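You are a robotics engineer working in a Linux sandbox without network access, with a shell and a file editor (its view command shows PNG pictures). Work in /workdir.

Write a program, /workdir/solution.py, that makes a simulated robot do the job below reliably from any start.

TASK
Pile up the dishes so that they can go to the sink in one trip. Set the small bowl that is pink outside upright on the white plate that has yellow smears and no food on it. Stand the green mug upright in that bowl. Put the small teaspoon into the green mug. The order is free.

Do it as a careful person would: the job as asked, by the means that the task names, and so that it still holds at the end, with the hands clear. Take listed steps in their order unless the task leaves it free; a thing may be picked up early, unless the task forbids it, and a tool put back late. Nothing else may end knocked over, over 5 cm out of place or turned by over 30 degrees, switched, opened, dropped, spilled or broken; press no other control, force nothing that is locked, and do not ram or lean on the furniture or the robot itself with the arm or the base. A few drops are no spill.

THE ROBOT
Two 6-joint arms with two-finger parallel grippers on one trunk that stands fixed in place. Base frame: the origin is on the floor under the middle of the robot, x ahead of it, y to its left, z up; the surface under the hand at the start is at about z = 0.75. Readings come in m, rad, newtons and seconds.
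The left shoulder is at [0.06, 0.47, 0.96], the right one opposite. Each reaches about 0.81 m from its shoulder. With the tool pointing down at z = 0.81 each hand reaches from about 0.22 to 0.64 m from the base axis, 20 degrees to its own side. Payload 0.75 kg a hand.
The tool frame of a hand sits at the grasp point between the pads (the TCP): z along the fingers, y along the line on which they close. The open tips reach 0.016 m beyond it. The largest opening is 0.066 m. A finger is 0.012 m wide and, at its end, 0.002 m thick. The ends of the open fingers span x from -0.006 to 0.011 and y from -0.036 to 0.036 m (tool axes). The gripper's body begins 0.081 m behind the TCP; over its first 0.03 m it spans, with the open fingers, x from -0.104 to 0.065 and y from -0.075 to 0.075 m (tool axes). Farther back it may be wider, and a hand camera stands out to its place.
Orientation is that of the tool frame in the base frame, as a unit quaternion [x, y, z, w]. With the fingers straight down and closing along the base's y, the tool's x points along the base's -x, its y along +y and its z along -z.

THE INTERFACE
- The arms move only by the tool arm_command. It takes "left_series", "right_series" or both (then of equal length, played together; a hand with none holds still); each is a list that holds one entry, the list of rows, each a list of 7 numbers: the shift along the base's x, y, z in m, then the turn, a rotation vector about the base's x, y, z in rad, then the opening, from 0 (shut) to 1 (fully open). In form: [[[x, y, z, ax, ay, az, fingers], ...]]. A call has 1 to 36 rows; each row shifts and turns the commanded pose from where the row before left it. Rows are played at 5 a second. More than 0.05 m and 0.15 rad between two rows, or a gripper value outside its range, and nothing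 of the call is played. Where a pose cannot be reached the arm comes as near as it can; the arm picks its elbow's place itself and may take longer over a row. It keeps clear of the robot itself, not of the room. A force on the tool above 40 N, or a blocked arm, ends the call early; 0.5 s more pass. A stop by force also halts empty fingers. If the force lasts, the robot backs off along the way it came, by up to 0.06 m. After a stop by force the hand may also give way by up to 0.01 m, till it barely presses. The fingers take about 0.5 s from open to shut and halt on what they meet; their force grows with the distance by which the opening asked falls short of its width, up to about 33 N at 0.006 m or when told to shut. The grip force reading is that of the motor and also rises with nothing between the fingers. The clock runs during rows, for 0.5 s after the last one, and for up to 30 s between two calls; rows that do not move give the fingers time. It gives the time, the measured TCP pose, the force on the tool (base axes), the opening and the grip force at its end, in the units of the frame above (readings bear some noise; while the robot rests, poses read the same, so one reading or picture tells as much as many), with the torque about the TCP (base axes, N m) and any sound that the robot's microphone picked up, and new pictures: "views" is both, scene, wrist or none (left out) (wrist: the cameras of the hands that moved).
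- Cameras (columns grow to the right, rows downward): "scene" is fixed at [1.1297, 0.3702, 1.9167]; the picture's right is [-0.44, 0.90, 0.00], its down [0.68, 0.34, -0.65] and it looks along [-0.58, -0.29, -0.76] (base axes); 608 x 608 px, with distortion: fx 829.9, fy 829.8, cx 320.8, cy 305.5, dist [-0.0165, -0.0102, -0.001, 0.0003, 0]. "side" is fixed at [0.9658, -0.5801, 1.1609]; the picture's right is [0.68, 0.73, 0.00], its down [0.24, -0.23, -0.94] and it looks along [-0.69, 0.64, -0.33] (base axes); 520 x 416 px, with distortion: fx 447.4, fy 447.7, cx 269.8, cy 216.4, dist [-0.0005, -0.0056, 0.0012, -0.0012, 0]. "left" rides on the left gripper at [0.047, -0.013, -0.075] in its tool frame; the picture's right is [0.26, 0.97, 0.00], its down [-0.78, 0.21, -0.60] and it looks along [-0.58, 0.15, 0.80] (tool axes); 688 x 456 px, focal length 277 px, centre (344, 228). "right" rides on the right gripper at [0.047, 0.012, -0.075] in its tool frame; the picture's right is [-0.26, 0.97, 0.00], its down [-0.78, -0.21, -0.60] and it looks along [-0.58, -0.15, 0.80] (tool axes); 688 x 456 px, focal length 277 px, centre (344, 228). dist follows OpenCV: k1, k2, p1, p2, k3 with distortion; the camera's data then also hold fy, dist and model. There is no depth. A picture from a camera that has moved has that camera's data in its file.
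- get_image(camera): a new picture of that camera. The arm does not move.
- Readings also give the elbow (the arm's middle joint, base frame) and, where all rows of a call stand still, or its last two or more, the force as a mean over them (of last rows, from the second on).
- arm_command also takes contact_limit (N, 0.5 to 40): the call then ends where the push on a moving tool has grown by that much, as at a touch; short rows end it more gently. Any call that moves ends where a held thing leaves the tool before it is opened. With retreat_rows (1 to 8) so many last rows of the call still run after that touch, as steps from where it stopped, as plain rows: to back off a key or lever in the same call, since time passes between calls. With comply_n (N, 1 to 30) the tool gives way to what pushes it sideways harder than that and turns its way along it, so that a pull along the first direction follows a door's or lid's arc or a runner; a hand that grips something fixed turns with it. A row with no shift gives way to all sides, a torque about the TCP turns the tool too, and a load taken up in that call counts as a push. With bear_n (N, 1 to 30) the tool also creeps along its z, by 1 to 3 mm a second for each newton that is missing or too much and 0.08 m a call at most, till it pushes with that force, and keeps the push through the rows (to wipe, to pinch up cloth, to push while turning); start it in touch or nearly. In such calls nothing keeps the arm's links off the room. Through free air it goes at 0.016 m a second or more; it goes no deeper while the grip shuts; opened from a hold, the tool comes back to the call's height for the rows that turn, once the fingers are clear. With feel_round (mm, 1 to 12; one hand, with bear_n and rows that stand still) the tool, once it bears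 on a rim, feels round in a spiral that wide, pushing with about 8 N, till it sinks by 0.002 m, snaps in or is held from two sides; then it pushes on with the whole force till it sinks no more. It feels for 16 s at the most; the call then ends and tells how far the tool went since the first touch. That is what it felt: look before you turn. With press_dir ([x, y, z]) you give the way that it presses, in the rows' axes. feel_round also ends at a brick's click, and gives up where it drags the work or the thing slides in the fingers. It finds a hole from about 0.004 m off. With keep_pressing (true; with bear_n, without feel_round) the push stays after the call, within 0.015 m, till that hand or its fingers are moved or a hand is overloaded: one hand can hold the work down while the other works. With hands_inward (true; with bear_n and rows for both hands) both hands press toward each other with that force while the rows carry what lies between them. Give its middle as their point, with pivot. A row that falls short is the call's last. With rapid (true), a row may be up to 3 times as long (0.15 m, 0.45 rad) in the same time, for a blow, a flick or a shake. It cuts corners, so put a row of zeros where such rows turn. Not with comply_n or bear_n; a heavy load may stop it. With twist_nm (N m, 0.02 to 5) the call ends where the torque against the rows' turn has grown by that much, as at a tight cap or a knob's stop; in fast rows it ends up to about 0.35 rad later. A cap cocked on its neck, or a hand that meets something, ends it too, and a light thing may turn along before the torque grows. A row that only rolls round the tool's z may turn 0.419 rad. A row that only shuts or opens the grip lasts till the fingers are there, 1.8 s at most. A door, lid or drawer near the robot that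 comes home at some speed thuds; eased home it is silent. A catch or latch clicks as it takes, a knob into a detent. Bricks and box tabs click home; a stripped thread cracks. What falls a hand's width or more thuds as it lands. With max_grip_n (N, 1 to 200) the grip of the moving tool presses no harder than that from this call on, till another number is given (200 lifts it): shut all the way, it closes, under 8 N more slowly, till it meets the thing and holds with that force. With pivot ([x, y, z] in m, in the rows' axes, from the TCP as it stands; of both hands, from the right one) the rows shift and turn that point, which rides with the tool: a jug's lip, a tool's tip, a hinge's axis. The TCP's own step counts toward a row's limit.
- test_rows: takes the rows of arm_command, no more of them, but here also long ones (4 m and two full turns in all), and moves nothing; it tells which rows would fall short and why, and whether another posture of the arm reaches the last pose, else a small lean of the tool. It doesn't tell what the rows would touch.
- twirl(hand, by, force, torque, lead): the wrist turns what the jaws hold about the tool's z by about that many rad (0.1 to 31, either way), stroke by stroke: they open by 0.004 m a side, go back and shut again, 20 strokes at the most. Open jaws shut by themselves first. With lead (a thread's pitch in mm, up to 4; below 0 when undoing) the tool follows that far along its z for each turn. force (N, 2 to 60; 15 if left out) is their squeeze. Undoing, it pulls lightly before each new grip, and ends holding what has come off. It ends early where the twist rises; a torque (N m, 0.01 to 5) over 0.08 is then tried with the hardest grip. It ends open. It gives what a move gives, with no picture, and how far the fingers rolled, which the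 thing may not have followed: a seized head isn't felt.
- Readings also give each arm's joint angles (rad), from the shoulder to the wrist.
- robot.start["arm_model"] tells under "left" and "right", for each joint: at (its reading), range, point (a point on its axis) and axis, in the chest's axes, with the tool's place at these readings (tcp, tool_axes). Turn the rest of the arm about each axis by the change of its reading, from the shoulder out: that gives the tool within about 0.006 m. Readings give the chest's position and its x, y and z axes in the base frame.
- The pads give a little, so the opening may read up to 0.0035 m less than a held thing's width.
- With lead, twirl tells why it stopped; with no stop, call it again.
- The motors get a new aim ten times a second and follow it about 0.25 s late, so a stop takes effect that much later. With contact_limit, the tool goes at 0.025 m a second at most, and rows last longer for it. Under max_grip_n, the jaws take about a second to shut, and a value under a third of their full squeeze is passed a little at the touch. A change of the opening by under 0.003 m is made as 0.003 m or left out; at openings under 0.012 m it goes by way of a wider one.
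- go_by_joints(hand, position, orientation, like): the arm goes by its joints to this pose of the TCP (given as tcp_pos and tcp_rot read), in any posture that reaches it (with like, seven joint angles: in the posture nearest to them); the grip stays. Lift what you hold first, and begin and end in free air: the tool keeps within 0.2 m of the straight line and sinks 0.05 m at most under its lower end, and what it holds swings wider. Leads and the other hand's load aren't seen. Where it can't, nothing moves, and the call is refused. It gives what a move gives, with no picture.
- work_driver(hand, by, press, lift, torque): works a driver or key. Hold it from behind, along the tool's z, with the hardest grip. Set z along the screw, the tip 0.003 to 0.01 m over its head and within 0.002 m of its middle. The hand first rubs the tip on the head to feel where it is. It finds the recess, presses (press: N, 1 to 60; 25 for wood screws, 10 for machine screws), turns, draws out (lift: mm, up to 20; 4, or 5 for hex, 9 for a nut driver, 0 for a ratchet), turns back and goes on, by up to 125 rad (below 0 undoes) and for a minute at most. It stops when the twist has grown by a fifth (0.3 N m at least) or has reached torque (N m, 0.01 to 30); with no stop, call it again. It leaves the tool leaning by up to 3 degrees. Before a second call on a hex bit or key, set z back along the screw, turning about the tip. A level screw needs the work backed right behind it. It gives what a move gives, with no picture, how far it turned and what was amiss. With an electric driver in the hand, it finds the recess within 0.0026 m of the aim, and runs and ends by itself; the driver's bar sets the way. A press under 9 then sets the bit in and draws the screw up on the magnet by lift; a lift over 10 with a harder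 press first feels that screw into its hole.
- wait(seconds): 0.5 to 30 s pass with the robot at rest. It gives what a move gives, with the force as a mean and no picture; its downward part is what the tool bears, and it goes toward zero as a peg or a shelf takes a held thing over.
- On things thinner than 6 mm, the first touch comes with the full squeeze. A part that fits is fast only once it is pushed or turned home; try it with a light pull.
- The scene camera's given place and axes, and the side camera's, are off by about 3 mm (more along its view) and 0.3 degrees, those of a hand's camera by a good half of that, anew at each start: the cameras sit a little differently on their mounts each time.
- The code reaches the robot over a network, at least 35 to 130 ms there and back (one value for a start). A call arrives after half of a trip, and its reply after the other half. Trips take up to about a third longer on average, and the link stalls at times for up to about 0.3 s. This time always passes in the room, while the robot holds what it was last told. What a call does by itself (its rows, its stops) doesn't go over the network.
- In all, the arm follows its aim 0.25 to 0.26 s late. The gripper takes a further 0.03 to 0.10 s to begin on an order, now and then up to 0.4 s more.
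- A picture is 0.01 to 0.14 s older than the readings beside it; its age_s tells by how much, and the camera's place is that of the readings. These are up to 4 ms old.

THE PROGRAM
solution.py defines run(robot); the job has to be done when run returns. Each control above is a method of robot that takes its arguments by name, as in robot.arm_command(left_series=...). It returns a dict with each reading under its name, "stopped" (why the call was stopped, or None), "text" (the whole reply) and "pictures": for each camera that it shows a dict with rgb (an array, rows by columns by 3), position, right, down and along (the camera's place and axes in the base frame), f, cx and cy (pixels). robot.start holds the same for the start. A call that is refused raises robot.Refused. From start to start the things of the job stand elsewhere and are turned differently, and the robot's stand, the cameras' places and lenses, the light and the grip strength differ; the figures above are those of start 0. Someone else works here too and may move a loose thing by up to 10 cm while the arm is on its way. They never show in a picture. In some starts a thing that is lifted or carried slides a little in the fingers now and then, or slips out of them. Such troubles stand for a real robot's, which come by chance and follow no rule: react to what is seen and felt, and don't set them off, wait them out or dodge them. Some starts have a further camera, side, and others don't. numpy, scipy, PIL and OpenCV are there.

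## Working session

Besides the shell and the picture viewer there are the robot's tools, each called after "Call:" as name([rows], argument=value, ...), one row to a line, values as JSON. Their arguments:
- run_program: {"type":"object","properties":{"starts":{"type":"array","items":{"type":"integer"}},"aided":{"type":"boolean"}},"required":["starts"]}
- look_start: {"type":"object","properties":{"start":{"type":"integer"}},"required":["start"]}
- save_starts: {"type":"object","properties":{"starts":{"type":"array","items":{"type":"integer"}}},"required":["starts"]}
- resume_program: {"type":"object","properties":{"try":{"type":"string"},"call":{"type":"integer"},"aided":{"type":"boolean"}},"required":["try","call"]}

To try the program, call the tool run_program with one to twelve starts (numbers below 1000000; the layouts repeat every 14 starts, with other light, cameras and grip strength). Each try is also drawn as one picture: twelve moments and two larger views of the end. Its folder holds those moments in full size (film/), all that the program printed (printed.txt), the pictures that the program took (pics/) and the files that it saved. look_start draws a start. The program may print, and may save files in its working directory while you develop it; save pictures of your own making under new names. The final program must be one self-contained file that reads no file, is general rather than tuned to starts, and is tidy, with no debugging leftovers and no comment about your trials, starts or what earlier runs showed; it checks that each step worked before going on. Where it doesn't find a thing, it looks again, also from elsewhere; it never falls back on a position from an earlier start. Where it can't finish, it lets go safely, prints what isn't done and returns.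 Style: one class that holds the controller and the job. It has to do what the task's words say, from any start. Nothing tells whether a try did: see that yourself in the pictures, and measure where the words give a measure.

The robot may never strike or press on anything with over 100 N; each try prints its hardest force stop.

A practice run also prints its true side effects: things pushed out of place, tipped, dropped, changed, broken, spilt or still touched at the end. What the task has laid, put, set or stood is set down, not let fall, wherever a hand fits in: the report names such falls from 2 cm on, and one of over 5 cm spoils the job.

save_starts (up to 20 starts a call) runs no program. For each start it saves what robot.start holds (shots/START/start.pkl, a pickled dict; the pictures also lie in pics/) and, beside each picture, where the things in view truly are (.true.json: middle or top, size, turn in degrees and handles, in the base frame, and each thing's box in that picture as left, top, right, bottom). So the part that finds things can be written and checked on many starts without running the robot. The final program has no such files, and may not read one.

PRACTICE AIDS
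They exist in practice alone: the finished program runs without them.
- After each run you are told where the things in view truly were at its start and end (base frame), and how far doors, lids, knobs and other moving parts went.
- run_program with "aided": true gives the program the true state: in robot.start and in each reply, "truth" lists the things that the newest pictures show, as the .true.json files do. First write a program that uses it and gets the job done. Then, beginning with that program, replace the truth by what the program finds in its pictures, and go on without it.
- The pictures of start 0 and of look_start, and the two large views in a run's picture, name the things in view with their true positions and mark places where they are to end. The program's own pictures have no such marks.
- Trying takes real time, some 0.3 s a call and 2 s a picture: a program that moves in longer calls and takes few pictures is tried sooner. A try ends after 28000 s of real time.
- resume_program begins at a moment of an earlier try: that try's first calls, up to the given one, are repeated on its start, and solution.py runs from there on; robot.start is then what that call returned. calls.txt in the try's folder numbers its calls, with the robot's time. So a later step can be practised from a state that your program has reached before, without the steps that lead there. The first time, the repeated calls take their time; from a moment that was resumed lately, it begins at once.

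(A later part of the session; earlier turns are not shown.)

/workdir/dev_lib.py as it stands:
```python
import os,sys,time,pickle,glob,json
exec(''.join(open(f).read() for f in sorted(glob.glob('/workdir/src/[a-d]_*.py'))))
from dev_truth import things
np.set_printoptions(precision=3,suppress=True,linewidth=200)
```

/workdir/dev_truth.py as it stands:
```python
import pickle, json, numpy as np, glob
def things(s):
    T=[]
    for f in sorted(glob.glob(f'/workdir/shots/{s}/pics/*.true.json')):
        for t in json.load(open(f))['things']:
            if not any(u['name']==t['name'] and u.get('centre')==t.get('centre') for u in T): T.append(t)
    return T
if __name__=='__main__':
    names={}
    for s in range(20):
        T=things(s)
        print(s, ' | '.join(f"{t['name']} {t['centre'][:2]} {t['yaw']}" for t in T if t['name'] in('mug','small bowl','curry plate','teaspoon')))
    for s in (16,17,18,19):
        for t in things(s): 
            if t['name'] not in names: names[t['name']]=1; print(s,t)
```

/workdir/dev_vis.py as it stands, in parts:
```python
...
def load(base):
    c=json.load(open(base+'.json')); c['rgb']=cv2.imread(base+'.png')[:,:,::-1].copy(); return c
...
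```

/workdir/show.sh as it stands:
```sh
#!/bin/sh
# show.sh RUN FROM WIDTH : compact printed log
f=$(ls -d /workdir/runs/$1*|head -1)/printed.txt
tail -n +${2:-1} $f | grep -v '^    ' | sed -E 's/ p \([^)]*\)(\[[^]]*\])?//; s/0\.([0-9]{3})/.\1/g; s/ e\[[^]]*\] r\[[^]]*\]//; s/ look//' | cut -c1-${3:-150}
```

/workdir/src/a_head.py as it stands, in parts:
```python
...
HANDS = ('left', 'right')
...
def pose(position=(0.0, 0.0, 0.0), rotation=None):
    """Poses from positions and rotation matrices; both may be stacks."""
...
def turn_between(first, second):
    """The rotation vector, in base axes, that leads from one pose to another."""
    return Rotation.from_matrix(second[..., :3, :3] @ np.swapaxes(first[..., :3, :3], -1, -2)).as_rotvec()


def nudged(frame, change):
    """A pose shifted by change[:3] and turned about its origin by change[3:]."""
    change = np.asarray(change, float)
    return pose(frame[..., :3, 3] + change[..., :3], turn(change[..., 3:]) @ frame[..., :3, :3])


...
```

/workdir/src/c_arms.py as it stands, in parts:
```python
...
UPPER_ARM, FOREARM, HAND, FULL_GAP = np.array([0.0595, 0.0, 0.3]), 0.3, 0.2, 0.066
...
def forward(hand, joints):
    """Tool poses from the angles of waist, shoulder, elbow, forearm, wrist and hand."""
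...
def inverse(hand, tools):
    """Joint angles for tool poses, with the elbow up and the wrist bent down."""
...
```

```bash
cd /workdir && ./show.sh 030_start121 1 130 | grep -v STOPPED | head -90
```

```text
3 7s SURVEY m (.573 -.009 .750 t0)[5 3 0 T0] b (.335 .202 .750 t0)[7 2 0 T0] s (.569 -.209 .750 t0)[9 6 0 T0]
UNDONE ['bowl', 'mug', 'spoon']
PLAN bowl left 0.41 direct elbow 2.27 tilt 22 22 
6 13s l S:bmp W:b g.0501 b (.335 .202 .750 t0)[7 2 0 T0]
9 15s l S:bmp W:b g.0501 b (.334 .202 .750 t0)[6 2 -0 T0]
13 19s l S:bmp W:b g.0501 b (.334 .202 .750 t0)[6 2 -0 T0]
17 24s l S:bmp W:b g.0094 b* (.329 .199 .768 t1)[6 2 0 T1]
20 32s l S:bmp W:bp g.0088 b* (.319 -.165 .797 t3)[7 6 -1 T2]
23 33s l S:bmp W:bp g.0088 b* (.311 -.172 .800 t0)[7 6 -1 T2]
27 37s l S:bmp W:bp g.0088 b* (.312 -.169 .774 t2)[9 6 -2 T2]
32 land [ 9.2  8.   2.8 -0.1 -1.7]
36 53s SURVEY m (.573 -.009 .750 t0)[5 3 0 T0] b (.308 -.178 .755 t0)[7 4 0 T0] s (.569 -.209 .750 t0)[9 6 0 T0]
UNDONE ['mug', 'spoon']
PLAN mug right 2.99 direct elbow 1.00 tilt 40 40 
39 59s r S:bmp W:m g.0420 m (.573 -.009 .750 t0)[5 3 0 T0]
42 62s r S:bmp W:m g.0420 m (.650 .045 .750 t0)[5 2 0 T0]
PLAN mug left 8.49 direct elbow 0.79 tilt 45 45 
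46 74s l S:bmp W:m g.0419 m (.650 .045 .750 t0)[5 2 0 T0]
49 76s l S:bmp W:m g.0419 m (.650 .045 .750 t0)[5 2 0 T0]
53 80s l S:bmp W:m g.0419 m (.649 .048 .750 t0)[4 5 0 T0]
62 90s l S:bmp W:m g.0062 m* (.643 .050 .761 t0)[6 6 -1 T2]
Trouble: the left arm is held up
74 105s l S:bmp W:m g.0062 m* (.628 .046 .768 t3)[5 5 0 T1]
82 113s l S:bmp W:m g.0062 m* (.649 .048 .776 t0)[5 6 -1 T2]
85 115s l S:bmp W:m g.0062 m* (.650 .047 .774 t0)[5 5 -1 T2]
91 land [12.3  9.2  1.2  0.5  0.1  0. ]
95 133s SURVEY m (.651 .045 .750 t0)[6 3 0 T0] b (.308 -.178 .755 t0)[7 4 0 T0] s (.569 -.210 .750 t0)[9 5 0 T0]
UNDONE ['mug', 'spoon']
PLAN mug left 6.98 direct elbow 0.84 tilt 45 45 
98 140s l S:bmp W:m g.0424 m (.651 .045 .750 t0)[6 3 1 T0]
101 143s l S:bmp W:m g.0424 m (.651 .045 .750 t0)[6 3 0 T0]
105 147s l S:bmp W:m g.0424 m (.650 .048 .750 t0)[5 6 0 T0]
Trouble: the left arm is held up
121 168s l S:bmp W:m g.0073 m* (.643 .057 .765 t5)[15 2 -4 T2]
140 SLIDE mug [-5.  3. 11.] g.0049 T12 z.812
142 191s l S:bmp W:m g.0049 m* (.653 .043 .766 t9)[5 7 -2 T12]
147 land [13.  11.8 10.7 11.4  7.9]
151 206s SURVEY m (.655 .033 .750 t0)[4 3 0 T0] b (.308 -.177 .755 t0)[7 5 0 T0] s (.569 -.209 .750 t0)[9 6 0 T0]
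UNDONE ['mug', 'spoon']
PLAN mug left 10.40 direct elbow 0.82 tilt 50 50 
154 213s l S:bmp W:m g.0417 m (.654 .033 .750 t0)[4 2 1 T0]
157 216s l S:bmp W:m g.0417 m (.654 .033 .750 t0)[4 3 0 T0]
161 220s l S:bmp W:m g.0417 m (.654 .036 .750 t0)[3 5 0 T0]
170 230s l S:bmp W:m g.0064 m* (.655 .038 .762 t2)[10 4 -3 T3]
Trouble: the left arm is held up
188 252s l S:bmp W:m g.0064 m* (.642 .044 .763 t3)[5 5 -1 T0]
194 258s l S:bmp W:m g.0064 m* (.655 .034 .778 t1)[5 6 -1 T3]
198 261s l S:bmp W:m g.0064 m* (.654 .036 .773 t1)[5 5 -1 T2]
202 land [9.5 9.3 5.6 5.1]
206 277s SURVEY m (.657 .031 .750 t0)[7 3 0 T0] b (.308 -.178 .755 t0)[7 4 0 T0] s (.569 -.210 .750 t0)[9 5 0 T0]
UNDONE ['mug', 'spoon']
PLAN mug left 10.59 direct elbow 0.81 tilt 50 50 
209 283s l S:bmp W:m g.0424 m (.657 .031 .750 t0)[7 3 0 T0]
212 286s l S:bmp W:m g.0424 m (.657 .031 .750 t0)[7 3 0 T0]
216 290s l S:bmp W:m g.0424 m (.657 .032 .750 t0)[7 4 0 T0]
226 302s l S:bmp W:m g.0072 m* (.657 .035 .758 t4)[16 3 -3 T3]
Trouble: the left arm is held up
238 317s l S:bmp W:m g.0072 m* (.651 .037 .769 t3)[14 4 -3 T1]
247 land [1.5 0.9]
251 339s SURVEY m (.651 .039 .750 t0)[10 4 0 T0] b (.309 -.178 .755 t0)[8 4 0 T0] s (.569 -.209 .750 t0)[9 6 0 T0]
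UNDONE ['mug', 'spoon']
PLAN mug left 8.16 direct elbow 0.79 tilt 45 45 
254 345s l S:bmp W:m g.0420 m (.651 .039 .750 t0)[10 3 1 T0]
257 348s l S:bmp W:m g.0420 m (.651 .039 .750 t0)[10 4 0 T0]
262 353s l S:bmp W:m g.0420 m (.650 .041 .750 t0)[9 6 0 T0]
Trouble: the left arm is held up
270 363s l S:bmp W:m g.0068 m* (.622 .062 .782 t3)[17 8 -3 T3]
274 367s l S:bmp W:m g.0068 m* (.650 .039 .776 t2)[17 8 -3 T4]
277 369s l S:bmp W:m g.0068 m* (.652 .042 .772 t0)[18 7 -2 T2]
281 land [12.9  8.3  3.3 -1.3]
287 388s SURVEY m (.648 .038 .750 t0)[13 6 0 T0] b (.308 -.177 .755 t0)[7 5 0 T0] s (.569 -.210 .750 t0)[9 5 0 T0]
UNDONE ['mug', 'spoon']
PLAN mug left 7.14 direct elbow 0.83 tilt 45 45 
290 394s l S:bmp W:m g.0419 m (.648 .038 .750 t0)[13 6 0 T0]
293 397s l S:bmp W:m g.0419 m (.648 .038 .750 t0)[13 6 0 T0]
297 401s l S:bmp W:m g.0419 m (.647 .040 .750 t0)[6 6 0 T0]
307 414s l S:bmp W:m g.0059 m* (.649 .030 .751 t4)[25 -1 -8 T3]
Trouble: the left arm is held up
319 429s l S:bmp W:m g.0059 m* (.641 .036 .760 t4)[23 2 -7 T1]
327 land [-3.4]
331 451s SURVEY m (.629 .044 .750 t0)[14 7 0 T0] b (.308 -.177 .755 t0)[7 5 0 T0] s (.569 -.209 .750 t0)[9 6 0 T0]
UNDONE ['mug', 'spoon']
PLAN mug left 4.94 direct elbow 0.98 tilt 45 45 
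334 458s l S:bmp W:m g.0419 m (.630 .044 .750 t0)[14 8 0 T0]
337 460s l S:bmp W:m g.0419 m (.629 .043 .750 t0)[14 7 0 T0]
341 464s l S:bmp W:m g.0419 m (.628 .046 .750 t0)[13 10 0 T0]
346 469s l S:bmp W:m g.0072 m* (.634 .053 .772 t2)[23 12 -3 T4]
347 SLIDE mug [-7.  3. 15.] g.0046 T16 z.900
350 478s l S:bmp W:m g.0046 m* (.296 -.206 .844 t13)[17 8 -4 T16]
Trouble: the mug cannot be carried to its place
```

```bash
cd /workdir && grep -n STOPPED runs/030_start121*/printed.txt | awk '{print $1}' | cut -d: -f2 | tr '\n' ' '; echo; grep -n STOPPED runs/030_start127*/printed.txt | awk '{print $1}' | cut -d: -f2 | tr '\n' ' '; cat dev_f1.py
```

```text
57 59 63 64 65 66 67 68 69 70 75 76 77 78 108 110 111 112 113 114 115 116 117 122 123 124 125 126 127 128 130 131 132 133 134 135 137 139 165 167 171 172 173 174 175 176 177 178 181 182 184 185 189 190 220 221 223 227 228 229 230 231 232 233 234 239 240 241 242 243 244 245 246 264 265 266 284 285 301 302 304 308 309 310 311 312 313 314 315 320 321 322 323 324 325 326 327 
49 53 108 109 110 111 115 116 117 118 149 150 151 152 153 154 155 156 161 from dev_lib import *
import collections
st=[];al=[]
for d in sorted(glob.glob('runs/*/log.pkl')):
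    tag=d.split('/')[1]
    if int(tag[:3])<13: continue
    log,snaps=pickle.load(open(d,'rb')); prev=log[0][3]
    for n,name,kw,rep in log:
        if name!='arm_command': continue
        h='left' if 'left_series' in kw else 'right'; rows=np.array(kw[h+'_series'][0])
        q0=np.array(prev[h+'_joint angles'])[[0,1,3,4,5,6]]; q=np.array(rep[h+'_joint angles'])[[0,1,3,4,5,6]]
        stop=bool(rep['stopped'] and 'force' in rep['stopped'])
        held=rows[-1,6]<0.01
        if min(q0[2],q[2])<1.0: al.append((min(q0[2],q[2]),held,stop,q[2]-q0[2]))
        if stop and not tag.startswith('017_start92'): print(tag[1:],n,h[0],'held' if held else '-','el %.2f->%.2f sh %.2f->%.2f'%(q0[2],q[2],q0[1],q[1]),np.round(rows[:,:3].sum(0)*1000).astype(int),len(rows),rep['stopped'][11:18])
        prev=rep
al=np.array(al,float)
for lo,hi in((0,.6),(.6,.7),(.7,.75),(.75,.8),(.8,.85),(.85,.9),(.9,1)):
    for held in(0,1):
        m=(al[:,0]>=lo)&(al[:,0]<hi)&(al[:,1]==held); r=m&(al[:,3]>0.1)
        print(lo,hi,'held',held,'n',m.sum(),'stops',int(al[m,2].sum()),'big retractions',r.sum())
```

```bash
cd /workdir && cat dev_lib.py && cat > dev_f3.py <<'E'
from dev_lib import *
R=glob.glob(f'/workdir/runs/{sys.argv[1]}*')[0]; log,snaps=pickle.load(open(R+'/log.pkl','rb'))
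a,b=int(sys.argv[2]),int(sys.argv[3])
def jac(h,q):
    T=S.forward(h,q); J=[]
    for i in range(6):
        T2=S.forward(h,q+1e-6*np.eye(6)[i]); J.append(np.r_[T2[:3,3]-T[:3,3],S.turn_between(T,T2)]/1e-6)
    return np.array(J)
for n,name,kw,rep in log:
    if a<=n<=b and name!='get_image' and 'clock' in rep:
        h='left' if 'left_series' in kw else 'right'; side=-1 if h=='left' else 1
        q=np.array(rep[h+'_joint angles'])[[0,1,3,4,5,6]]*(side,1,1,side,1,side)
        rows=np.array(kw[h+'_series'][0]) if h+'_series' in kw else np.zeros((1,7))
        F=np.array(rep[h+'_contact_force']); tau=jac(h,q)@np.r_[F,rep[h+'_wrist_torque']]
        print(n,h[0],len(rows),'d',np.round(rows[:,:3].sum(0)*1000).astype(int),'q',np.round(q[[1,2,4]],3),'z',np.round(rep[h+'_tcp_pos'][2],3),'|F| %.0f'%np.linalg.norm(F),'tau',np.round(tau[:5],1),(rep['stopped'] or '')[:18])
E
python dev_f3.py 030_start121 40 95
```

```text
import os,sys,time,pickle,glob,json
exec(''.join(open(f).read() for f in sorted(glob.glob('/workdir/src/[a-d]_*.py'))))
from dev_truth import things
np.set_printoptions(precision=3,suppress=True,linewidth=200)Traceback (most recent call last):
  File "/workdir/dev_f3.py", line 14, in <module>
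    F=np.array(rep[h+'_contact_force']); tau=jac(h,q)@np.r_[F,rep[h+'_wrist_torque']]
                                             ~~~^^^^^
  File "/workdir/dev_f3.py", line 5, in jac
    T=S.forward(h,q); J=[]
      ^
NameError: name 'S' is not defined
```

```bash
cd /workdir && sed -i 's/S\.forward/forward/g; s/S\.turn_between/turn_between/' dev_f3.py && python dev_f3.py 030_start121 40 95
```

```text
40 r 5 d [ 19  -6 -27] q [0.808 1.038 0.691] z 0.886 |F| 26 tau [-0.7  1.1  5.7  0.3  4.2] 
43 r 26 d [-335 -415  204] q [-0.548  1.948  1.735] z 1.098 |F| 13 tau [ 0.3 -0.1 -3.9  0.3 -2.6] 
44 l 25 d [ 350 -436 -183] q [0.831 0.956 0.653] z 0.912 |F| 20 tau [-1.1 -0.   3.6  0.2  3.2] 
47 l 6 d [ 10 -17 -22] q [0.941 0.819 0.667] z 0.89 |F| 33 tau [-1.5  2.5  6.5  0.2  4.6] 
50 l 2 d [ 2 -2 -6] q [0.958 0.803 0.658] z 0.885 |F| 21 tau [-1.5  0.1  3.4 -0.1  3.2] 
51 l 9 d [ -3   1 -47] q [1.014 0.843 0.579] z 0.84 |F| 11 tau [-0.2 -2.5  0.1 -0.   1.1] 
54 l 5 d [0 0 0] q [1.014 0.841 0.574] z 0.84 |F| 5 tau [-0.  -3.2 -1.6  0.  -0.2] 
55 l 6 d [ 3 -2 54] q [1.005 0.834 0.63 ] z 0.843 |F| 14 tau [0.8 9.3 5.3 0.5 1.1] 
56 l 4 d [ 5 -2 24] q [1.002 0.815 0.621] z 0.854 |F| 40 tau [ 2.5  7.5 -1.   0.3 -3.3] 
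57 l 3 d [-2  0  9] q [1.002 0.817 0.627] z 0.852 |F| 15 tau [ 0.9 -1.6 -3.1 -0.1 -1.9] stopped in row 3 (
58 l 3 d [ 5 -2 46] q [1.    0.817 0.627] z 0.853 |F| 39 tau [ 2.4  5.9 -2.   0.1 -3.5] 
59 l 3 d [ 1  0 13] q [1.    0.82  0.627] z 0.852 |F| 14 tau [ 0.5 -0.9 -2.6 -0.1 -1.7] stopped in row 2 (
60 l 3 d [ 4 -3 45] q [1.    0.815 0.625] z 0.854 |F| 36 tau [ 2.4  5.1 -2.1  0.3 -3.4] 
63 l 35 d [-356 -216   58] q [0.998 0.817 0.625] z 0.854 |F| 15 tau [ 1.1 -1.3 -2.9 -0.1 -1.9] stopped in row 3 (
64 l 35 d [-353 -218   89] q [0.998 0.838 0.627] z 0.845 |F| 27 tau [-1.7  4.6  6.9  0.1  4.1] stopped in row 6 (
65 l 34 d [-345 -216   98] q [0.998 0.827 0.634] z 0.849 |F| 7 tau [-0.1  0.  -0.9 -0.1 -0.6] stopped in row 6 (
66 l 35 d [-342 -211   95] q [0.998 0.836 0.625] z 0.846 |F| 7 tau [-0.6  2.3  2.3  0.1  1.1] stopped in row 6 (
67 l 34 d [-346 -217   97] q [0.998 0.843 0.632] z 0.843 |F| 7 tau [-1.   1.4  1.8 -0.2  1.1] stopped in row 6 (
68 l 34 d [-339 -212  101] q [0.997 0.85  0.621] z 0.842 |F| 17 tau [-1.6  2.8  4.3  0.2  2.6] stopped in row 6 (
69 l 34 d [-340 -213  101] q [0.997 0.836 0.632] z 0.847 |F| 14 tau [-0.9  2.4  3.5 -0.   2.1] stopped in row 6 (
70 l 34 d [-341 -213   97] q [0.995 0.836 0.63 ] z 0.848 |F| 13 tau [-0.  -1.  -2.4 -0.2 -1.5] stopped in row 6 (
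71 l 2 d [0 0 0] q [0.995 0.836 0.63 ] z 0.847 |F| 2 tau [ 0.3  0.  -0.3  0.  -0.2] 
72 l 5 d [ 1 -4 65] q [0.991 0.787 0.703] z 0.86 |F| 23 tau [ 1.2 10.   3.3  0.5 -1. ] 
75 l 8 d [ 18  12 -18] q [0.991 0.806 0.695] z 0.854 |F| 27 tau [-1.   5.2  7.1  0.2  4.3] stopped in row 3 (
76 l 7 d [23  7 23] q [0.988 0.824 0.665] z 0.853 |F| 25 tau [-0.7  5.   6.7  0.2  3.8] stopped in row 4 (
77 l 6 d [20  5 25] q [0.988 0.826 0.646] z 0.855 |F| 8 tau [ 1.1 -0.3 -1.5 -0.1 -1.4] stopped in row 4 (
78 l 6 d [17  5 23] q [0.986 0.838 0.646] z 0.851 |F| 13 tau [ 1.1 -1.1 -2.8 -0.1 -2.1] stopped in row 3 (
79 l 6 d [20  4 27] q [0.995 0.747 0.693] z 0.879 |F| 37 tau [-3.1  3.4  7.2 -0.   5.3] 
80 l 3 d [ -1   0 -11] q [1.019 0.724 0.712] z 0.869 |F| 35 tau [-3.1  4.3  7.4  0.1  5.4] 
83 l 2 d [-1  1 -8] q [1.021 0.735 0.698] z 0.866 |F| 3 tau [-0.1 -1.6 -0.8 -0.1  0.1] 
86 l 5 d [  0   0 -14] q [1.037 0.745 0.672] z 0.854 |F| 8 tau [ 0.1 -2.9 -2.7 -0.3 -1.1] 
87 l 2 d [ 0  0 -4] q [1.038 0.749 0.668] z 0.851 |F| 3 tau [-0.1 -1.7 -1.4 -0.3 -0.5] 
88 l 2 d [ 0  0 -4] q [1.051 0.749 0.668] z 0.843 |F| 14 tau [-0.9  0.8  2.6  0.   2.3] 
89 l 2 d [ 0  0 -4] q [1.052 0.75  0.656] z 0.842 |F| 14 tau [ 0.6 -3.4 -3.8 -0.1 -1.8] 
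90 l 2 d [ 0  0 -4] q [1.052 0.756 0.646] z 0.842 |F| 19 tau [ 0.7 -5.8 -5.7 -0.3 -2.6] 
91 l 1 d [0 0 8] q [1.052 0.756 0.644] z 0.842 |F| 13 tau [ 0.6 -2.5 -3.5 -0.2 -2.4] 
92 l 5 d [0 0 0] q [1.051 0.757 0.644] z 0.842 |F| 3 tau [-0.4 -0.1 -0.4 -0.1 -0.2] 
93 l 11 d [ 2 -1 79] q [1.    0.693 0.764] z 0.889 |F| 10 tau [0.  6.3 4.  0.4 1. ] 
94 l 29 d [-371  448  175] q [-0.553  1.911  1.761] z 1.11 |F| 14 tau [ 0.1 -0.  -4.3 -0.  -2.9] 
```

```bash
cd /workdir && cat > dev_f3.py <<'E'
from dev_lib import *
R=glob.glob(f'/workdir/runs/{sys.argv[1]}*')[0]; log,snaps=pickle.load(open(R+'/log.pkl','rb'))
a,b=int(sys.argv[2]),int(sys.argv[3])
def wr(h,q):
    T=forward(h,q); return T[:3,3]-HAND*T[:3,2]
def jac(h,q):
    return np.array([(wr(h,q+1e-6*np.eye(6)[i])-wr(h,q))/1e-6 for i in range(3)])
prev={}
for n,name,kw,rep in log:
    if name!='get_image' and 'clock' in rep:
        h='left' if 'left_series' in kw else 'right'; side=-1 if h=='left' else 1
        q=np.array(rep[h+'_joint angles'])[[0,1,3,4,5,6]]*(side,1,1,side,1,side)
        rows=np.array(kw[h+'_series'][0]) if h+'_series' in kw else np.zeros((1,7))
        F=np.array(rep[h+'_contact_force']); tau=jac(h,q)@F
        if a<=n<=b: print(n,h[0],len(rows),'d',np.round(rows[:,:3].sum(0)*1000).astype(int),'dq',np.round((q-prev.get(h,q))[[0,1,2,4]]*1000).astype(int),'el %.2f'%q[2],'|F| %.0f'%np.linalg.norm(F),'tau',np.round(tau,1),'M',rep[h+'_wrist_torque'],(rep['stopped'] or '')[:22])
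        prev[h]=q
E
python dev_f3.py 030_start121 17 95
```

```text
18 l 34 d [ -40 -377   34] dq [ -698   666 -1360   345] el 0.90 |F| 33 tau [ 0.1 -0.8  3.1] M [-0.26, -0.04, 0.04] 
21 l 3 d [-2 -5 24] dq [ 5  0  2 -7] el 0.90 |F| 20 tau [-0.6  4.1  0.1] M [0.57, 0.19, -0.06] 
24 l 5 d [ -2   3 -45] dq [  2  20  25 -54] el 0.93 |F| 5 tau [-0.1 -1.3 -1.1] M [0.6, 0.2, -0.09] 
25 l 2 d [-1  2 -5] dq [  0   1  19 -10] el 0.95 |F| 8 tau [ 0.1 -1.1 -1.4] M [0.6, 0.21, -0.1] 
28 l 4 d [-1 -2 -9] dq [  9  20   3 -13] el 0.95 |F| 11 tau [-0.2 -1.6  0.4] M [0.6, 0.18, -0.14] 
29 l 2 d [ 0  0 -4] dq [ 0  3  0 -8] el 0.95 |F| 3 tau [ 0.1 -1.9 -0.9] M [0.57, 0.22, -0.11] 
30 l 2 d [ 0  0 -4] dq [ 0  9  0 -9] el 0.95 |F| 4 tau [-0.3 -1.9 -1.1] M [0.59, 0.22, -0.09] 
31 l 2 d [ 0  0 -4] dq [ 0  3  2 -7] el 0.95 |F| 4 tau [-0.1 -1.4 -1. ] M [0.63, 0.22, -0.17] 
32 l 2 d [ 0  0 -4] dq [  0   4   3 -12] el 0.96 |F| 11 tau [-0.3 -3.1 -2.6] M [0.49, 0.09, -0.08] 
33 l 5 d [0 0 0] dq [0 0 0 0] el 0.96 |F| 17 tau [-0.3 -2.1  0.8] M [-0.31, -0.2, 0.1] 
34 l 8 d [-11  10  68] dq [  -7 -122   84   38] el 1.04 |F| 29 tau [ 0.6  5.4 -0.7] M [-0.37, -0.17, 0.11] 
35 l 31 d [-16 584 222] dq [ 1174 -1358   883   805] el 1.92 |F| 14 tau [-0.3  2.6 -1.5] M [-0.07, -0.45, 0.01] 
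37 r 25 d [ 316  424 -174] dq [  780  1274  -855 -1021] el 1.10 |F| 24 tau [-0.2 -2.8  1.7] M [-0.41, 0.19, -0.13] 
40 r 5 d [ 19  -6 -27] dq [-33  75 -60 -19] el 1.04 |F| 26 tau [ 0.5 -3.   1.6] M [-0.27, 0.13, -0.13] 
43 r 26 d [-335 -415  204] dq [ -745 -1356   910  1044] el 1.95 |F| 13 tau [ 0.4  2.6 -1.2] M [-0.15, -0.43, -0.05] 
44 l 25 d [ 350 -436 -183] dq [ -612  1370  -967 -1110] el 0.96 |F| 20 tau [ 0.1 -3.   0.7] M [0.26, 0.34, -0.2] 
47 l 6 d [ 10 -17 -22] dq [ -27  110 -137   14] el 0.82 |F| 33 tau [-0.2 -1.9  2.1] M [-0.26, -0.31, 0.15] 
50 l 2 d [ 2 -2 -6] dq [ -1  17 -16  -9] el 0.80 |F| 21 tau [-0.4 -2.9  0.4] M [0.16, 0.39, -0.15] 
51 l 9 d [ -3   1 -47] dq [ -2  56  40 -79] el 0.84 |F| 11 tau [ 0.3 -3.5 -0.9] M [0.25, 0.35, -0.21] 
54 l 5 d [0 0 0] dq [ 0  0 -2 -5] el 0.84 |F| 5 tau [ 0.1 -3.  -1.4] M [0.3, 0.11, -0.11] 
55 l 6 d [ 3 -2 54] dq [ 0 -9 -7 56] el 0.83 |F| 14 tau [0.5 7.9 4. ] M [-0.36, -0.26, 0.16] 
56 l 4 d [ 5 -2 24] dq [  0  -3 -19  -9] el 0.81 |F| 40 tau [ 0.9 10.4  1.8] M [0.12, 0.47, -0.15] 
57 l 3 d [-2  0  9] dq [-2  0  2  6] el 0.82 |F| 15 tau [ 0.3  0.3 -1.2] M [0.17, 0.32, -0.12] stopped in row 3 (left
58 l 3 d [ 5 -2 46] dq [ 2 -2  0  0] el 0.82 |F| 39 tau [0.8 9.  1.2] M [0.11, 0.54, -0.15] 
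59 l 3 d [ 1  0 13] dq [0 0 3 0] el 0.82 |F| 14 tau [ 0.1  0.8 -0.9] M [0.17, 0.35, -0.16] stopped in row 2 (left
60 l 3 d [ 4 -3 45] dq [ 0  0 -5 -2] el 0.81 |F| 36 tau [1.  8.1 0.9] M [0.2, 0.41, -0.15] 
63 l 35 d [-356 -216   58] dq [ 0 -2  2  0] el 0.82 |F| 15 tau [ 0.5  0.6 -1.1] M [0.15, 0.29, -0.14] stopped in row 3 (left
64 l 35 d [-353 -218   89] dq [-11   0  21   2] el 0.84 |F| 27 tau [-0.6  0.6  2.9] M [-0.34, -0.25, 0.11] stopped in row 6 (left
65 l 34 d [-345 -216   98] dq [ -8   0 -11   7] el 0.83 |F| 7 tau [-0.2  0.6 -0.3] M [0.09, 0.24, -0.11] stopped in row 6 (left
66 l 35 d [-342 -211   95] dq [10  0  9 -9] el 0.84 |F| 7 tau [-0.4  1.3  1.3] M [-0.14, -0.23, 0.13] stopped in row 6 (left
67 l 34 d [-346 -217   97] dq [-12   0   7   7] el 0.84 |F| 7 tau [-0.6  0.4  0.8] M [-0.18, 0.04, 0.0] stopped in row 6 (left
68 l 34 d [-339 -212  101] dq [  3  -1   7 -11] el 0.85 |F| 17 tau [-0.8  0.3  1.8] M [-0.11, -0.27, 0.06] stopped in row 6 (left
69 l 34 d [-340 -213  101] dq [  0   0 -14  11] el 0.84 |F| 14 tau [-0.3  0.4  1.5] M [-0.28, -0.1, 0.09] stopped in row 6 (left
70 l 34 d [-341 -213   97] dq [-1 -2  0 -2] el 0.84 |F| 13 tau [-0.4  0.6 -0.9] M [0.14, 0.28, -0.07] stopped in row 6 (left
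71 l 2 d [0 0 0] dq [0 0 0 0] el 0.84 |F| 2 tau [ 0.2  0.2 -0.1] M [0.07, 0.14, -0.03] 
72 l 5 d [ 1 -4 65] dq [  0  -4 -49  73] el 0.79 |F| 23 tau [ 0.4 10.7  4. ] M [-0.34, -0.29, 0.11] 
75 l 8 d [ 18  12 -18] dq [-2  0 19 -8] el 0.81 |F| 27 tau [-0.   1.   2.9] M [-0.34, -0.26, 0.1] stopped in row 3 (left
76 l 7 d [23  7 23] dq [  5  -3  18 -30] el 0.82 |F| 25 tau [0.2 1.2 2.9] M [-0.35, -0.22, 0.11] stopped in row 4 (left
77 l 6 d [20  5 25] dq [  4   0   2 -19] el 0.83 |F| 8 tau [ 0.6  1.1 -0.2] M [-0.33, -0.22, 0.11] stopped in row 4 (left
78 l 6 d [17  5 23] dq [-2 -2 12  0] el 0.84 |F| 13 tau [ 0.5  0.9 -0.8] M [-0.13, 0.0, 0.03] stopped in row 3 (left
79 l 6 d [20  4 27] dq [ 26   9 -91  47] el 0.75 |F| 37 tau [-1.3 -1.6  2.2] M [-0.27, -0.29, 0.17] 
80 l 3 d [ -1   0 -11] dq [  2  24 -23  19] el 0.72 |F| 35 tau [-1.3 -0.8  2.4] M [-0.18, -0.28, 0.15] 
83 l 2 d [-1  1 -8] dq [  0   2  11 -14] el 0.73 |F| 3 tau [ 0.1 -1.7 -0.9] M [0.24, 0.4, -0.15] 
86 l 5 d [  0   0 -14] dq [  2  16  10 -26] el 0.74 |F| 8 tau [-0.1 -1.8 -1.5] M [0.22, 0.4, -0.2] 
87 l 2 d [ 0  0 -4] dq [ 0  1  4 -4] el 0.75 |F| 3 tau [-0.2 -1.1 -0.8] M [-0.11, 0.09, -0.01] 
88 l 2 d [ 0  0 -4] dq [ 0 13  0  0] el 0.75 |F| 14 tau [-0.1 -1.3  0.5] M [0.1, 0.25, -0.1] 
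89 l 2 d [ 0  0 -4] dq [  0   1   1 -12] el 0.75 |F| 14 tau [-0.  -1.7 -2. ] M [0.6, 0.51, -0.06] 
90 l 2 d [ 0  0 -4] dq [  0   0   6 -10] el 0.76 |F| 19 tau [-0.1 -3.2 -3.2] M [0.71, 0.67, -0.04] 
91 l 1 d [0 0 8] dq [ 0  0  0 -2] el 0.76 |F| 13 tau [-0.2 -0.2 -1.2] M [-0.09, -0.25, 0.26] 
92 l 5 d [0 0 0] dq [-2 -1  1  0] el 0.76 |F| 3 tau [-0.4  0.1 -0.2] M [0.12, 0.14, -0.12] 
93 l 11 d [ 2 -1 79] dq [  3 -51 -64 120] el 0.69 |F| 10 tau [0.  5.2 2.9] M [-0.28, -0.32, 0.12] 
94 l 29 d [-371  448  175] dq [  597 -1553  1218   997] el 1.91 |F| 14 tau [ 0.1  2.9 -1.4] M [-0.09, -0.45, -0.01] 
```

```bash
cd /workdir && cat src/y_exp.py; head -3 runs/030_start121*/calls.txt | cut -c1-200; sed -n 52,57p runs/030_start121*/calls.txt | cut -c1-160; grep -h -o 'stopped in row[^"]*' runs/030_start121*/printed.txt | head -3; python - <<'E'
import pickle,glob
log,snaps=pickle.load(open(glob.glob('/workdir/runs/030_start121*')[0]+'/log.pkl','rb'))
for n,name,kw,rep in log:
    if n in (57,63,64,75): print(rep['stopped']); print(rep['text'][:300])
E
```

```text
_grasps = grasps
def grasps(name):
    t, h, r = _grasps(name)
    k = np.linalg.norm(turn_between(h, t), axis=1) > 1.0
    return t[k], h[k], r[k]


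class _Exp(_Dev):
    def plan(self, name, aside=False):
        spots, costs = self.free_spots(name)
        p = self.cheapest('relay', name, spots, costs + self.noise.uniform(0, 1, len(costs)))
        self.now = name
        print('PLAN', p.hand, '%.2f' % p.cost, 'tilt %.0f' % (180 - tilt_of(p.take)), 'along %.0f skew %.0f' % (1000 * placed(p.hold, 0.016 * UP[None])[0, 0], np.degrees(turn_between(p.hold, p.take)[2])))
        return p

    def run(self):
        for k in range(3):
            try:
                self.survey(); self.noise = SimpleNamespace(uniform=lambda a, b, n: np.random.default_rng(k).uniform(a, b, n))
                self.move('spoon'); print('MOVED')
            except RuntimeError as e:
                print('Trouble:', e); self.back_off()


_Job = _Exp
1 3.6 s arm_command
2 7.1 s arm_command
3 7.2 s get_image
52 80.2 s get_image
53 80.2 s get_image
54 82.3 s arm_command
55 84.0 s arm_command
56 85.4 s arm_command
57 86.6 s arm_command
stopped in row 3 (left hand): the force on the tool passed its limit a
stopped in row 2 (left hand): the force on the tool passed its limit a
stopped in row 3 (left hand): the force on the tool passed its limit a
stopped in row 3 (left hand): the force on the tool passed its limit at 40 N (the readings are from after the stop); the commanded pose is now the measured one
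clock: 86.6
left_tcp_pos: [0.6053, 0.0197, 0.8525]
left_tcp_rot: [0.409, 0.835, -0.172, 0.326]
left_contact_force: [12.1, -8.2, 0.5]
left_wrist_torque: [0.17, 0.32, -0.12]
left_finger_gap: 0.0064
left_finger_force: 30.7
left_joint angles: [0.632, 1.002, 0.0, 0.817, 0.365, 0.627, -0.499]
left_elbow: 
stopped in row 3 (left hand): the force on the tool passed its limit at 40 N (the readings are from after the stop); the commanded pose is now the measured one
clock: 91.4
left_tcp_pos: [0.606, 0.0202, 0.854]
left_tcp_rot: [0.412, 0.833, -0.17, 0.328]
left_contact_force: [12.6, -8.1, 0.0]
left_wrist_torque: [0.15, 0.29, -0.14]
left_finger_gap: 0.0062
left_finger_force: 31.3
left_joint angles: [0.63, 0.998, 0.0, 0.817, 0.361, 0.625, -0.504]
left_elbow: [0.2
stopped in row 6 (left hand): the force on the tool passed its limit at 40 N (the readings are from after the stop); the commanded pose is now the measured one
clock: 93.0
left_tcp_pos: [0.599, 0.0196, 0.8451]
left_tcp_rot: [0.418, 0.835, -0.165, 0.317]
left_contact_force: [-22.4, 15.4, -2.7]
left_wrist_torque: [-0.34, -0.25, 0.11]
left_finger_gap: 0.0062
left_finger_force: 30.9
left_joint angles: [0.641, 0.998, 0.0, 0.838, 0.346, 0.627, -0.497]
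left_elbow
stopped in row 3 (left hand): the force on the tool passed its limit at 40 N (the readings are from after the stop); the commanded pose is now the measured one
clock: 106.8
left_tcp_pos: [0.5917, 0.0154, 0.8543]
left_tcp_rot: [0.418, 0.841, -0.165, 0.301]
left_contact_force: [-21.4, 16.2, -3.9]
left_wrist_torque: [-0.34, -0.26, 0.1]
left_finger_gap: 0.0062
left_finger_force: 31.3
left_joint angles: [0.651, 0.991, 0.0, 0.806, 0.316, 0.695, -0.449]
left_elbo
```

```bash
cd /workdir && cat > dev_f4.py <<'E'
from dev_lib import *
R=glob.glob(f'/workdir/runs/{sys.argv[1]}*')[0]; log,snaps=pickle.load(open(R+'/log.pkl','rb'))
a,b=int(sys.argv[2]),int(sys.argv[3])
def wr(h,q):
    T=forward(h,q); return T[:3,3]-HAND*T[:3,2]
def jac(h,q):
    return np.array([(wr(h,q+1e-6*np.eye(6)[i])-wr(h,q))/1e-6 for i in range(3)])
def meas(rep,h): return pose(rep[h+'_tcp_pos'],Rotation.from_quat(rep[h+'_tcp_rot']).as_matrix())
prev={}; cmd={h:meas(log[0][3],h) for h in HANDS}
for n,name,kw,rep in log:
    if name=='arm_command':
        h='left' if 'left_series' in kw else 'right'; side=-1 if h=='left' else 1
        q=np.array(rep[h+'_joint angles'])[[0,1,3,4,5,6]]*(side,1,1,side,1,side)
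        rows=np.array(kw[h+'_series'][0])
        for r in rows: cmd[h]=nudged(cmd[h],r[:6])
        if rep['stopped']: cmd[h]=meas(rep,h)
        F=np.array(rep[h+'_contact_force']); tau=jac(h,q)@F
        by=inverse(h,cmd[h])-inverse(h,meas(rep,h))
        if a<=n<=b: print(n,h[0],len(rows),'dq',np.round((q-prev.get(h,q))[[1,2,4]]*1000).astype(int),'el %.2f z %.3f'%(q[2],rep[h+'_tcp_pos'][2]),'|F| %.0f'%np.linalg.norm(F),'tau',np.round(tau[1:],1),'beyond',np.round(by[[1,2,4]]*1000).astype(int),(rep['stopped'] or '')[:17])
        prev[h]=q
E
python dev_f4.py 030_start121 34 64;python dev_f4.py 030_start121 71 94
```

```text
34 l 8 dq [-122   84   38] el 1.04 z 0.853 |F| 29 tau [ 5.4 -0.7] beyond [-34  -9  13] 
35 l 31 dq [-1358   883   805] el 1.92 z 1.104 |F| 14 tau [ 2.6 -1.5] beyond [-15  29 -11] 
37 r 25 dq [ 1274  -855 -1021] el 1.10 z 0.913 |F| 24 tau [-2.8  1.7] beyond [ 11 -26   7] 
40 r 5 dq [ 75 -60 -19] el 1.04 z 0.886 |F| 26 tau [-3.   1.6] beyond [  8 -22   2] 
43 r 26 dq [-1356   910  1044] el 1.95 z 1.098 |F| 13 tau [ 2.6 -1.2] beyond [-17  26 -10] 
44 l 25 dq [ 1370  -967 -1110] el 0.96 z 0.912 |F| 20 tau [-3.   0.7] beyond [ -2  -1 -26] 
47 l 6 dq [ 110 -137   14] el 0.82 z 0.890 |F| 33 tau [-1.9  2.1] beyond [  5 -20  -4] 
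50 l 2 dq [ 17 -16  -9] el 0.80 z 0.885 |F| 21 tau [-2.9  0.4] beyond [  5 -15  -9] 
51 l 9 dq [ 56  40 -79] el 0.84 z 0.840 |F| 11 tau [-3.5 -0.9] beyond [  6 -12  -9] 
54 l 5 dq [ 0 -2 -5] el 0.84 z 0.841 |F| 5 tau [-3.  -1.4] beyond [ 4 -6 -6] 
55 l 6 dq [-9 -7 56] el 0.83 z 0.843 |F| 14 tau [7.9 4. ] beyond [-60 -21  -9] 
56 l 4 dq [ -3 -19  -9] el 0.81 z 0.854 |F| 40 tau [10.4  1.8] beyond [-80 -17 -14] 
57 l 3 dq [0 2 6] el 0.82 z 0.853 |F| 15 tau [ 0.3 -1.2] beyond [0 0 0] stopped in row 3 
58 l 3 dq [-2  0  0] el 0.82 z 0.853 |F| 39 tau [9.  1.2] beyond [-69  13 -10] 
59 l 3 dq [0 3 0] el 0.82 z 0.852 |F| 14 tau [ 0.8 -0.9] beyond [0 0 0] stopped in row 2 
60 l 3 dq [ 0 -5 -2] el 0.81 z 0.854 |F| 36 tau [8.1 0.9] beyond [-67  12  -3] 
63 l 35 dq [-2  2  0] el 0.82 z 0.854 |F| 15 tau [ 0.6 -1.1] beyond [0 0 0] stopped in row 3 
64 l 35 dq [ 0 21  2] el 0.84 z 0.845 |F| 27 tau [0.6 2.9] beyond [0 0 0] stopped in row 6 
71 l 2 dq [0 0 0] el 0.84 z 0.847 |F| 2 tau [ 0.2 -0.1] beyond [ 0 -1  1] 
72 l 5 dq [ -4 -49  73] el 0.79 z 0.861 |F| 23 tau [10.7  4. ] beyond [-80  14  -6] 
75 l 8 dq [ 0 19 -8] el 0.81 z 0.854 |F| 27 tau [1.  2.9] beyond [0 0 0] stopped in row 3 
76 l 7 dq [ -3  18 -30] el 0.82 z 0.853 |F| 25 tau [1.2 2.9] beyond [0 0 0] stopped in row 4 
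77 l 6 dq [  0   2 -19] el 0.83 z 0.855 |F| 8 tau [ 1.1 -0.2] beyond [0 0 0] stopped in row 4 
78 l 6 dq [-2 12  0] el 0.84 z 0.851 |F| 13 tau [ 0.9 -0.8] beyond [0 0 0] stopped in row 3 
79 l 6 dq [  9 -91  47] el 0.75 z 0.879 |F| 37 tau [-1.6  2.2] beyond [  9 -14   7] 
80 l 3 dq [ 24 -23  19] el 0.72 z 0.869 |F| 35 tau [-0.8  2.4] beyond [ 5  1 -9] 
83 l 2 dq [  2  11 -14] el 0.73 z 0.866 |F| 3 tau [-1.7 -0.9] beyond [  7  10 -12] 
86 l 5 dq [ 16  10 -26] el 0.74 z 0.854 |F| 8 tau [-1.8 -1.5] beyond [11  2 -3] 
87 l 2 dq [ 1  4 -4] el 0.75 z 0.851 |F| 3 tau [-1.1 -0.8] beyond [ 12   7 -12] 
88 l 2 dq [13  0  0] el 0.75 z 0.843 |F| 14 tau [-1.3  0.5] beyond [  7   8 -18] 
89 l 2 dq [  1   1 -12] el 0.75 z 0.842 |F| 14 tau [-1.7 -2. ] beyond [ 10  10 -16] 
90 l 2 dq [  0   6 -10] el 0.76 z 0.842 |F| 19 tau [-3.2 -3.2] beyond [19  0 -6] 
91 l 1 dq [ 0  0 -2] el 0.76 z 0.842 |F| 13 tau [-0.2 -1.2] beyond [ 8 -4  8] 
92 l 5 dq [-1  1  0] el 0.76 z 0.843 |F| 3 tau [ 0.1 -0.2] beyond [ 8 -4  7] 
93 l 11 dq [-51 -64 120] el 0.69 z 0.889 |F| 10 tau [5.2 2.9] beyond [-44  13 -11] 
94 l 29 dq [-1553  1218   997] el 1.91 z 1.110 |F| 14 tau [ 2.9 -1.4] beyond [-22  75 -36] 
```

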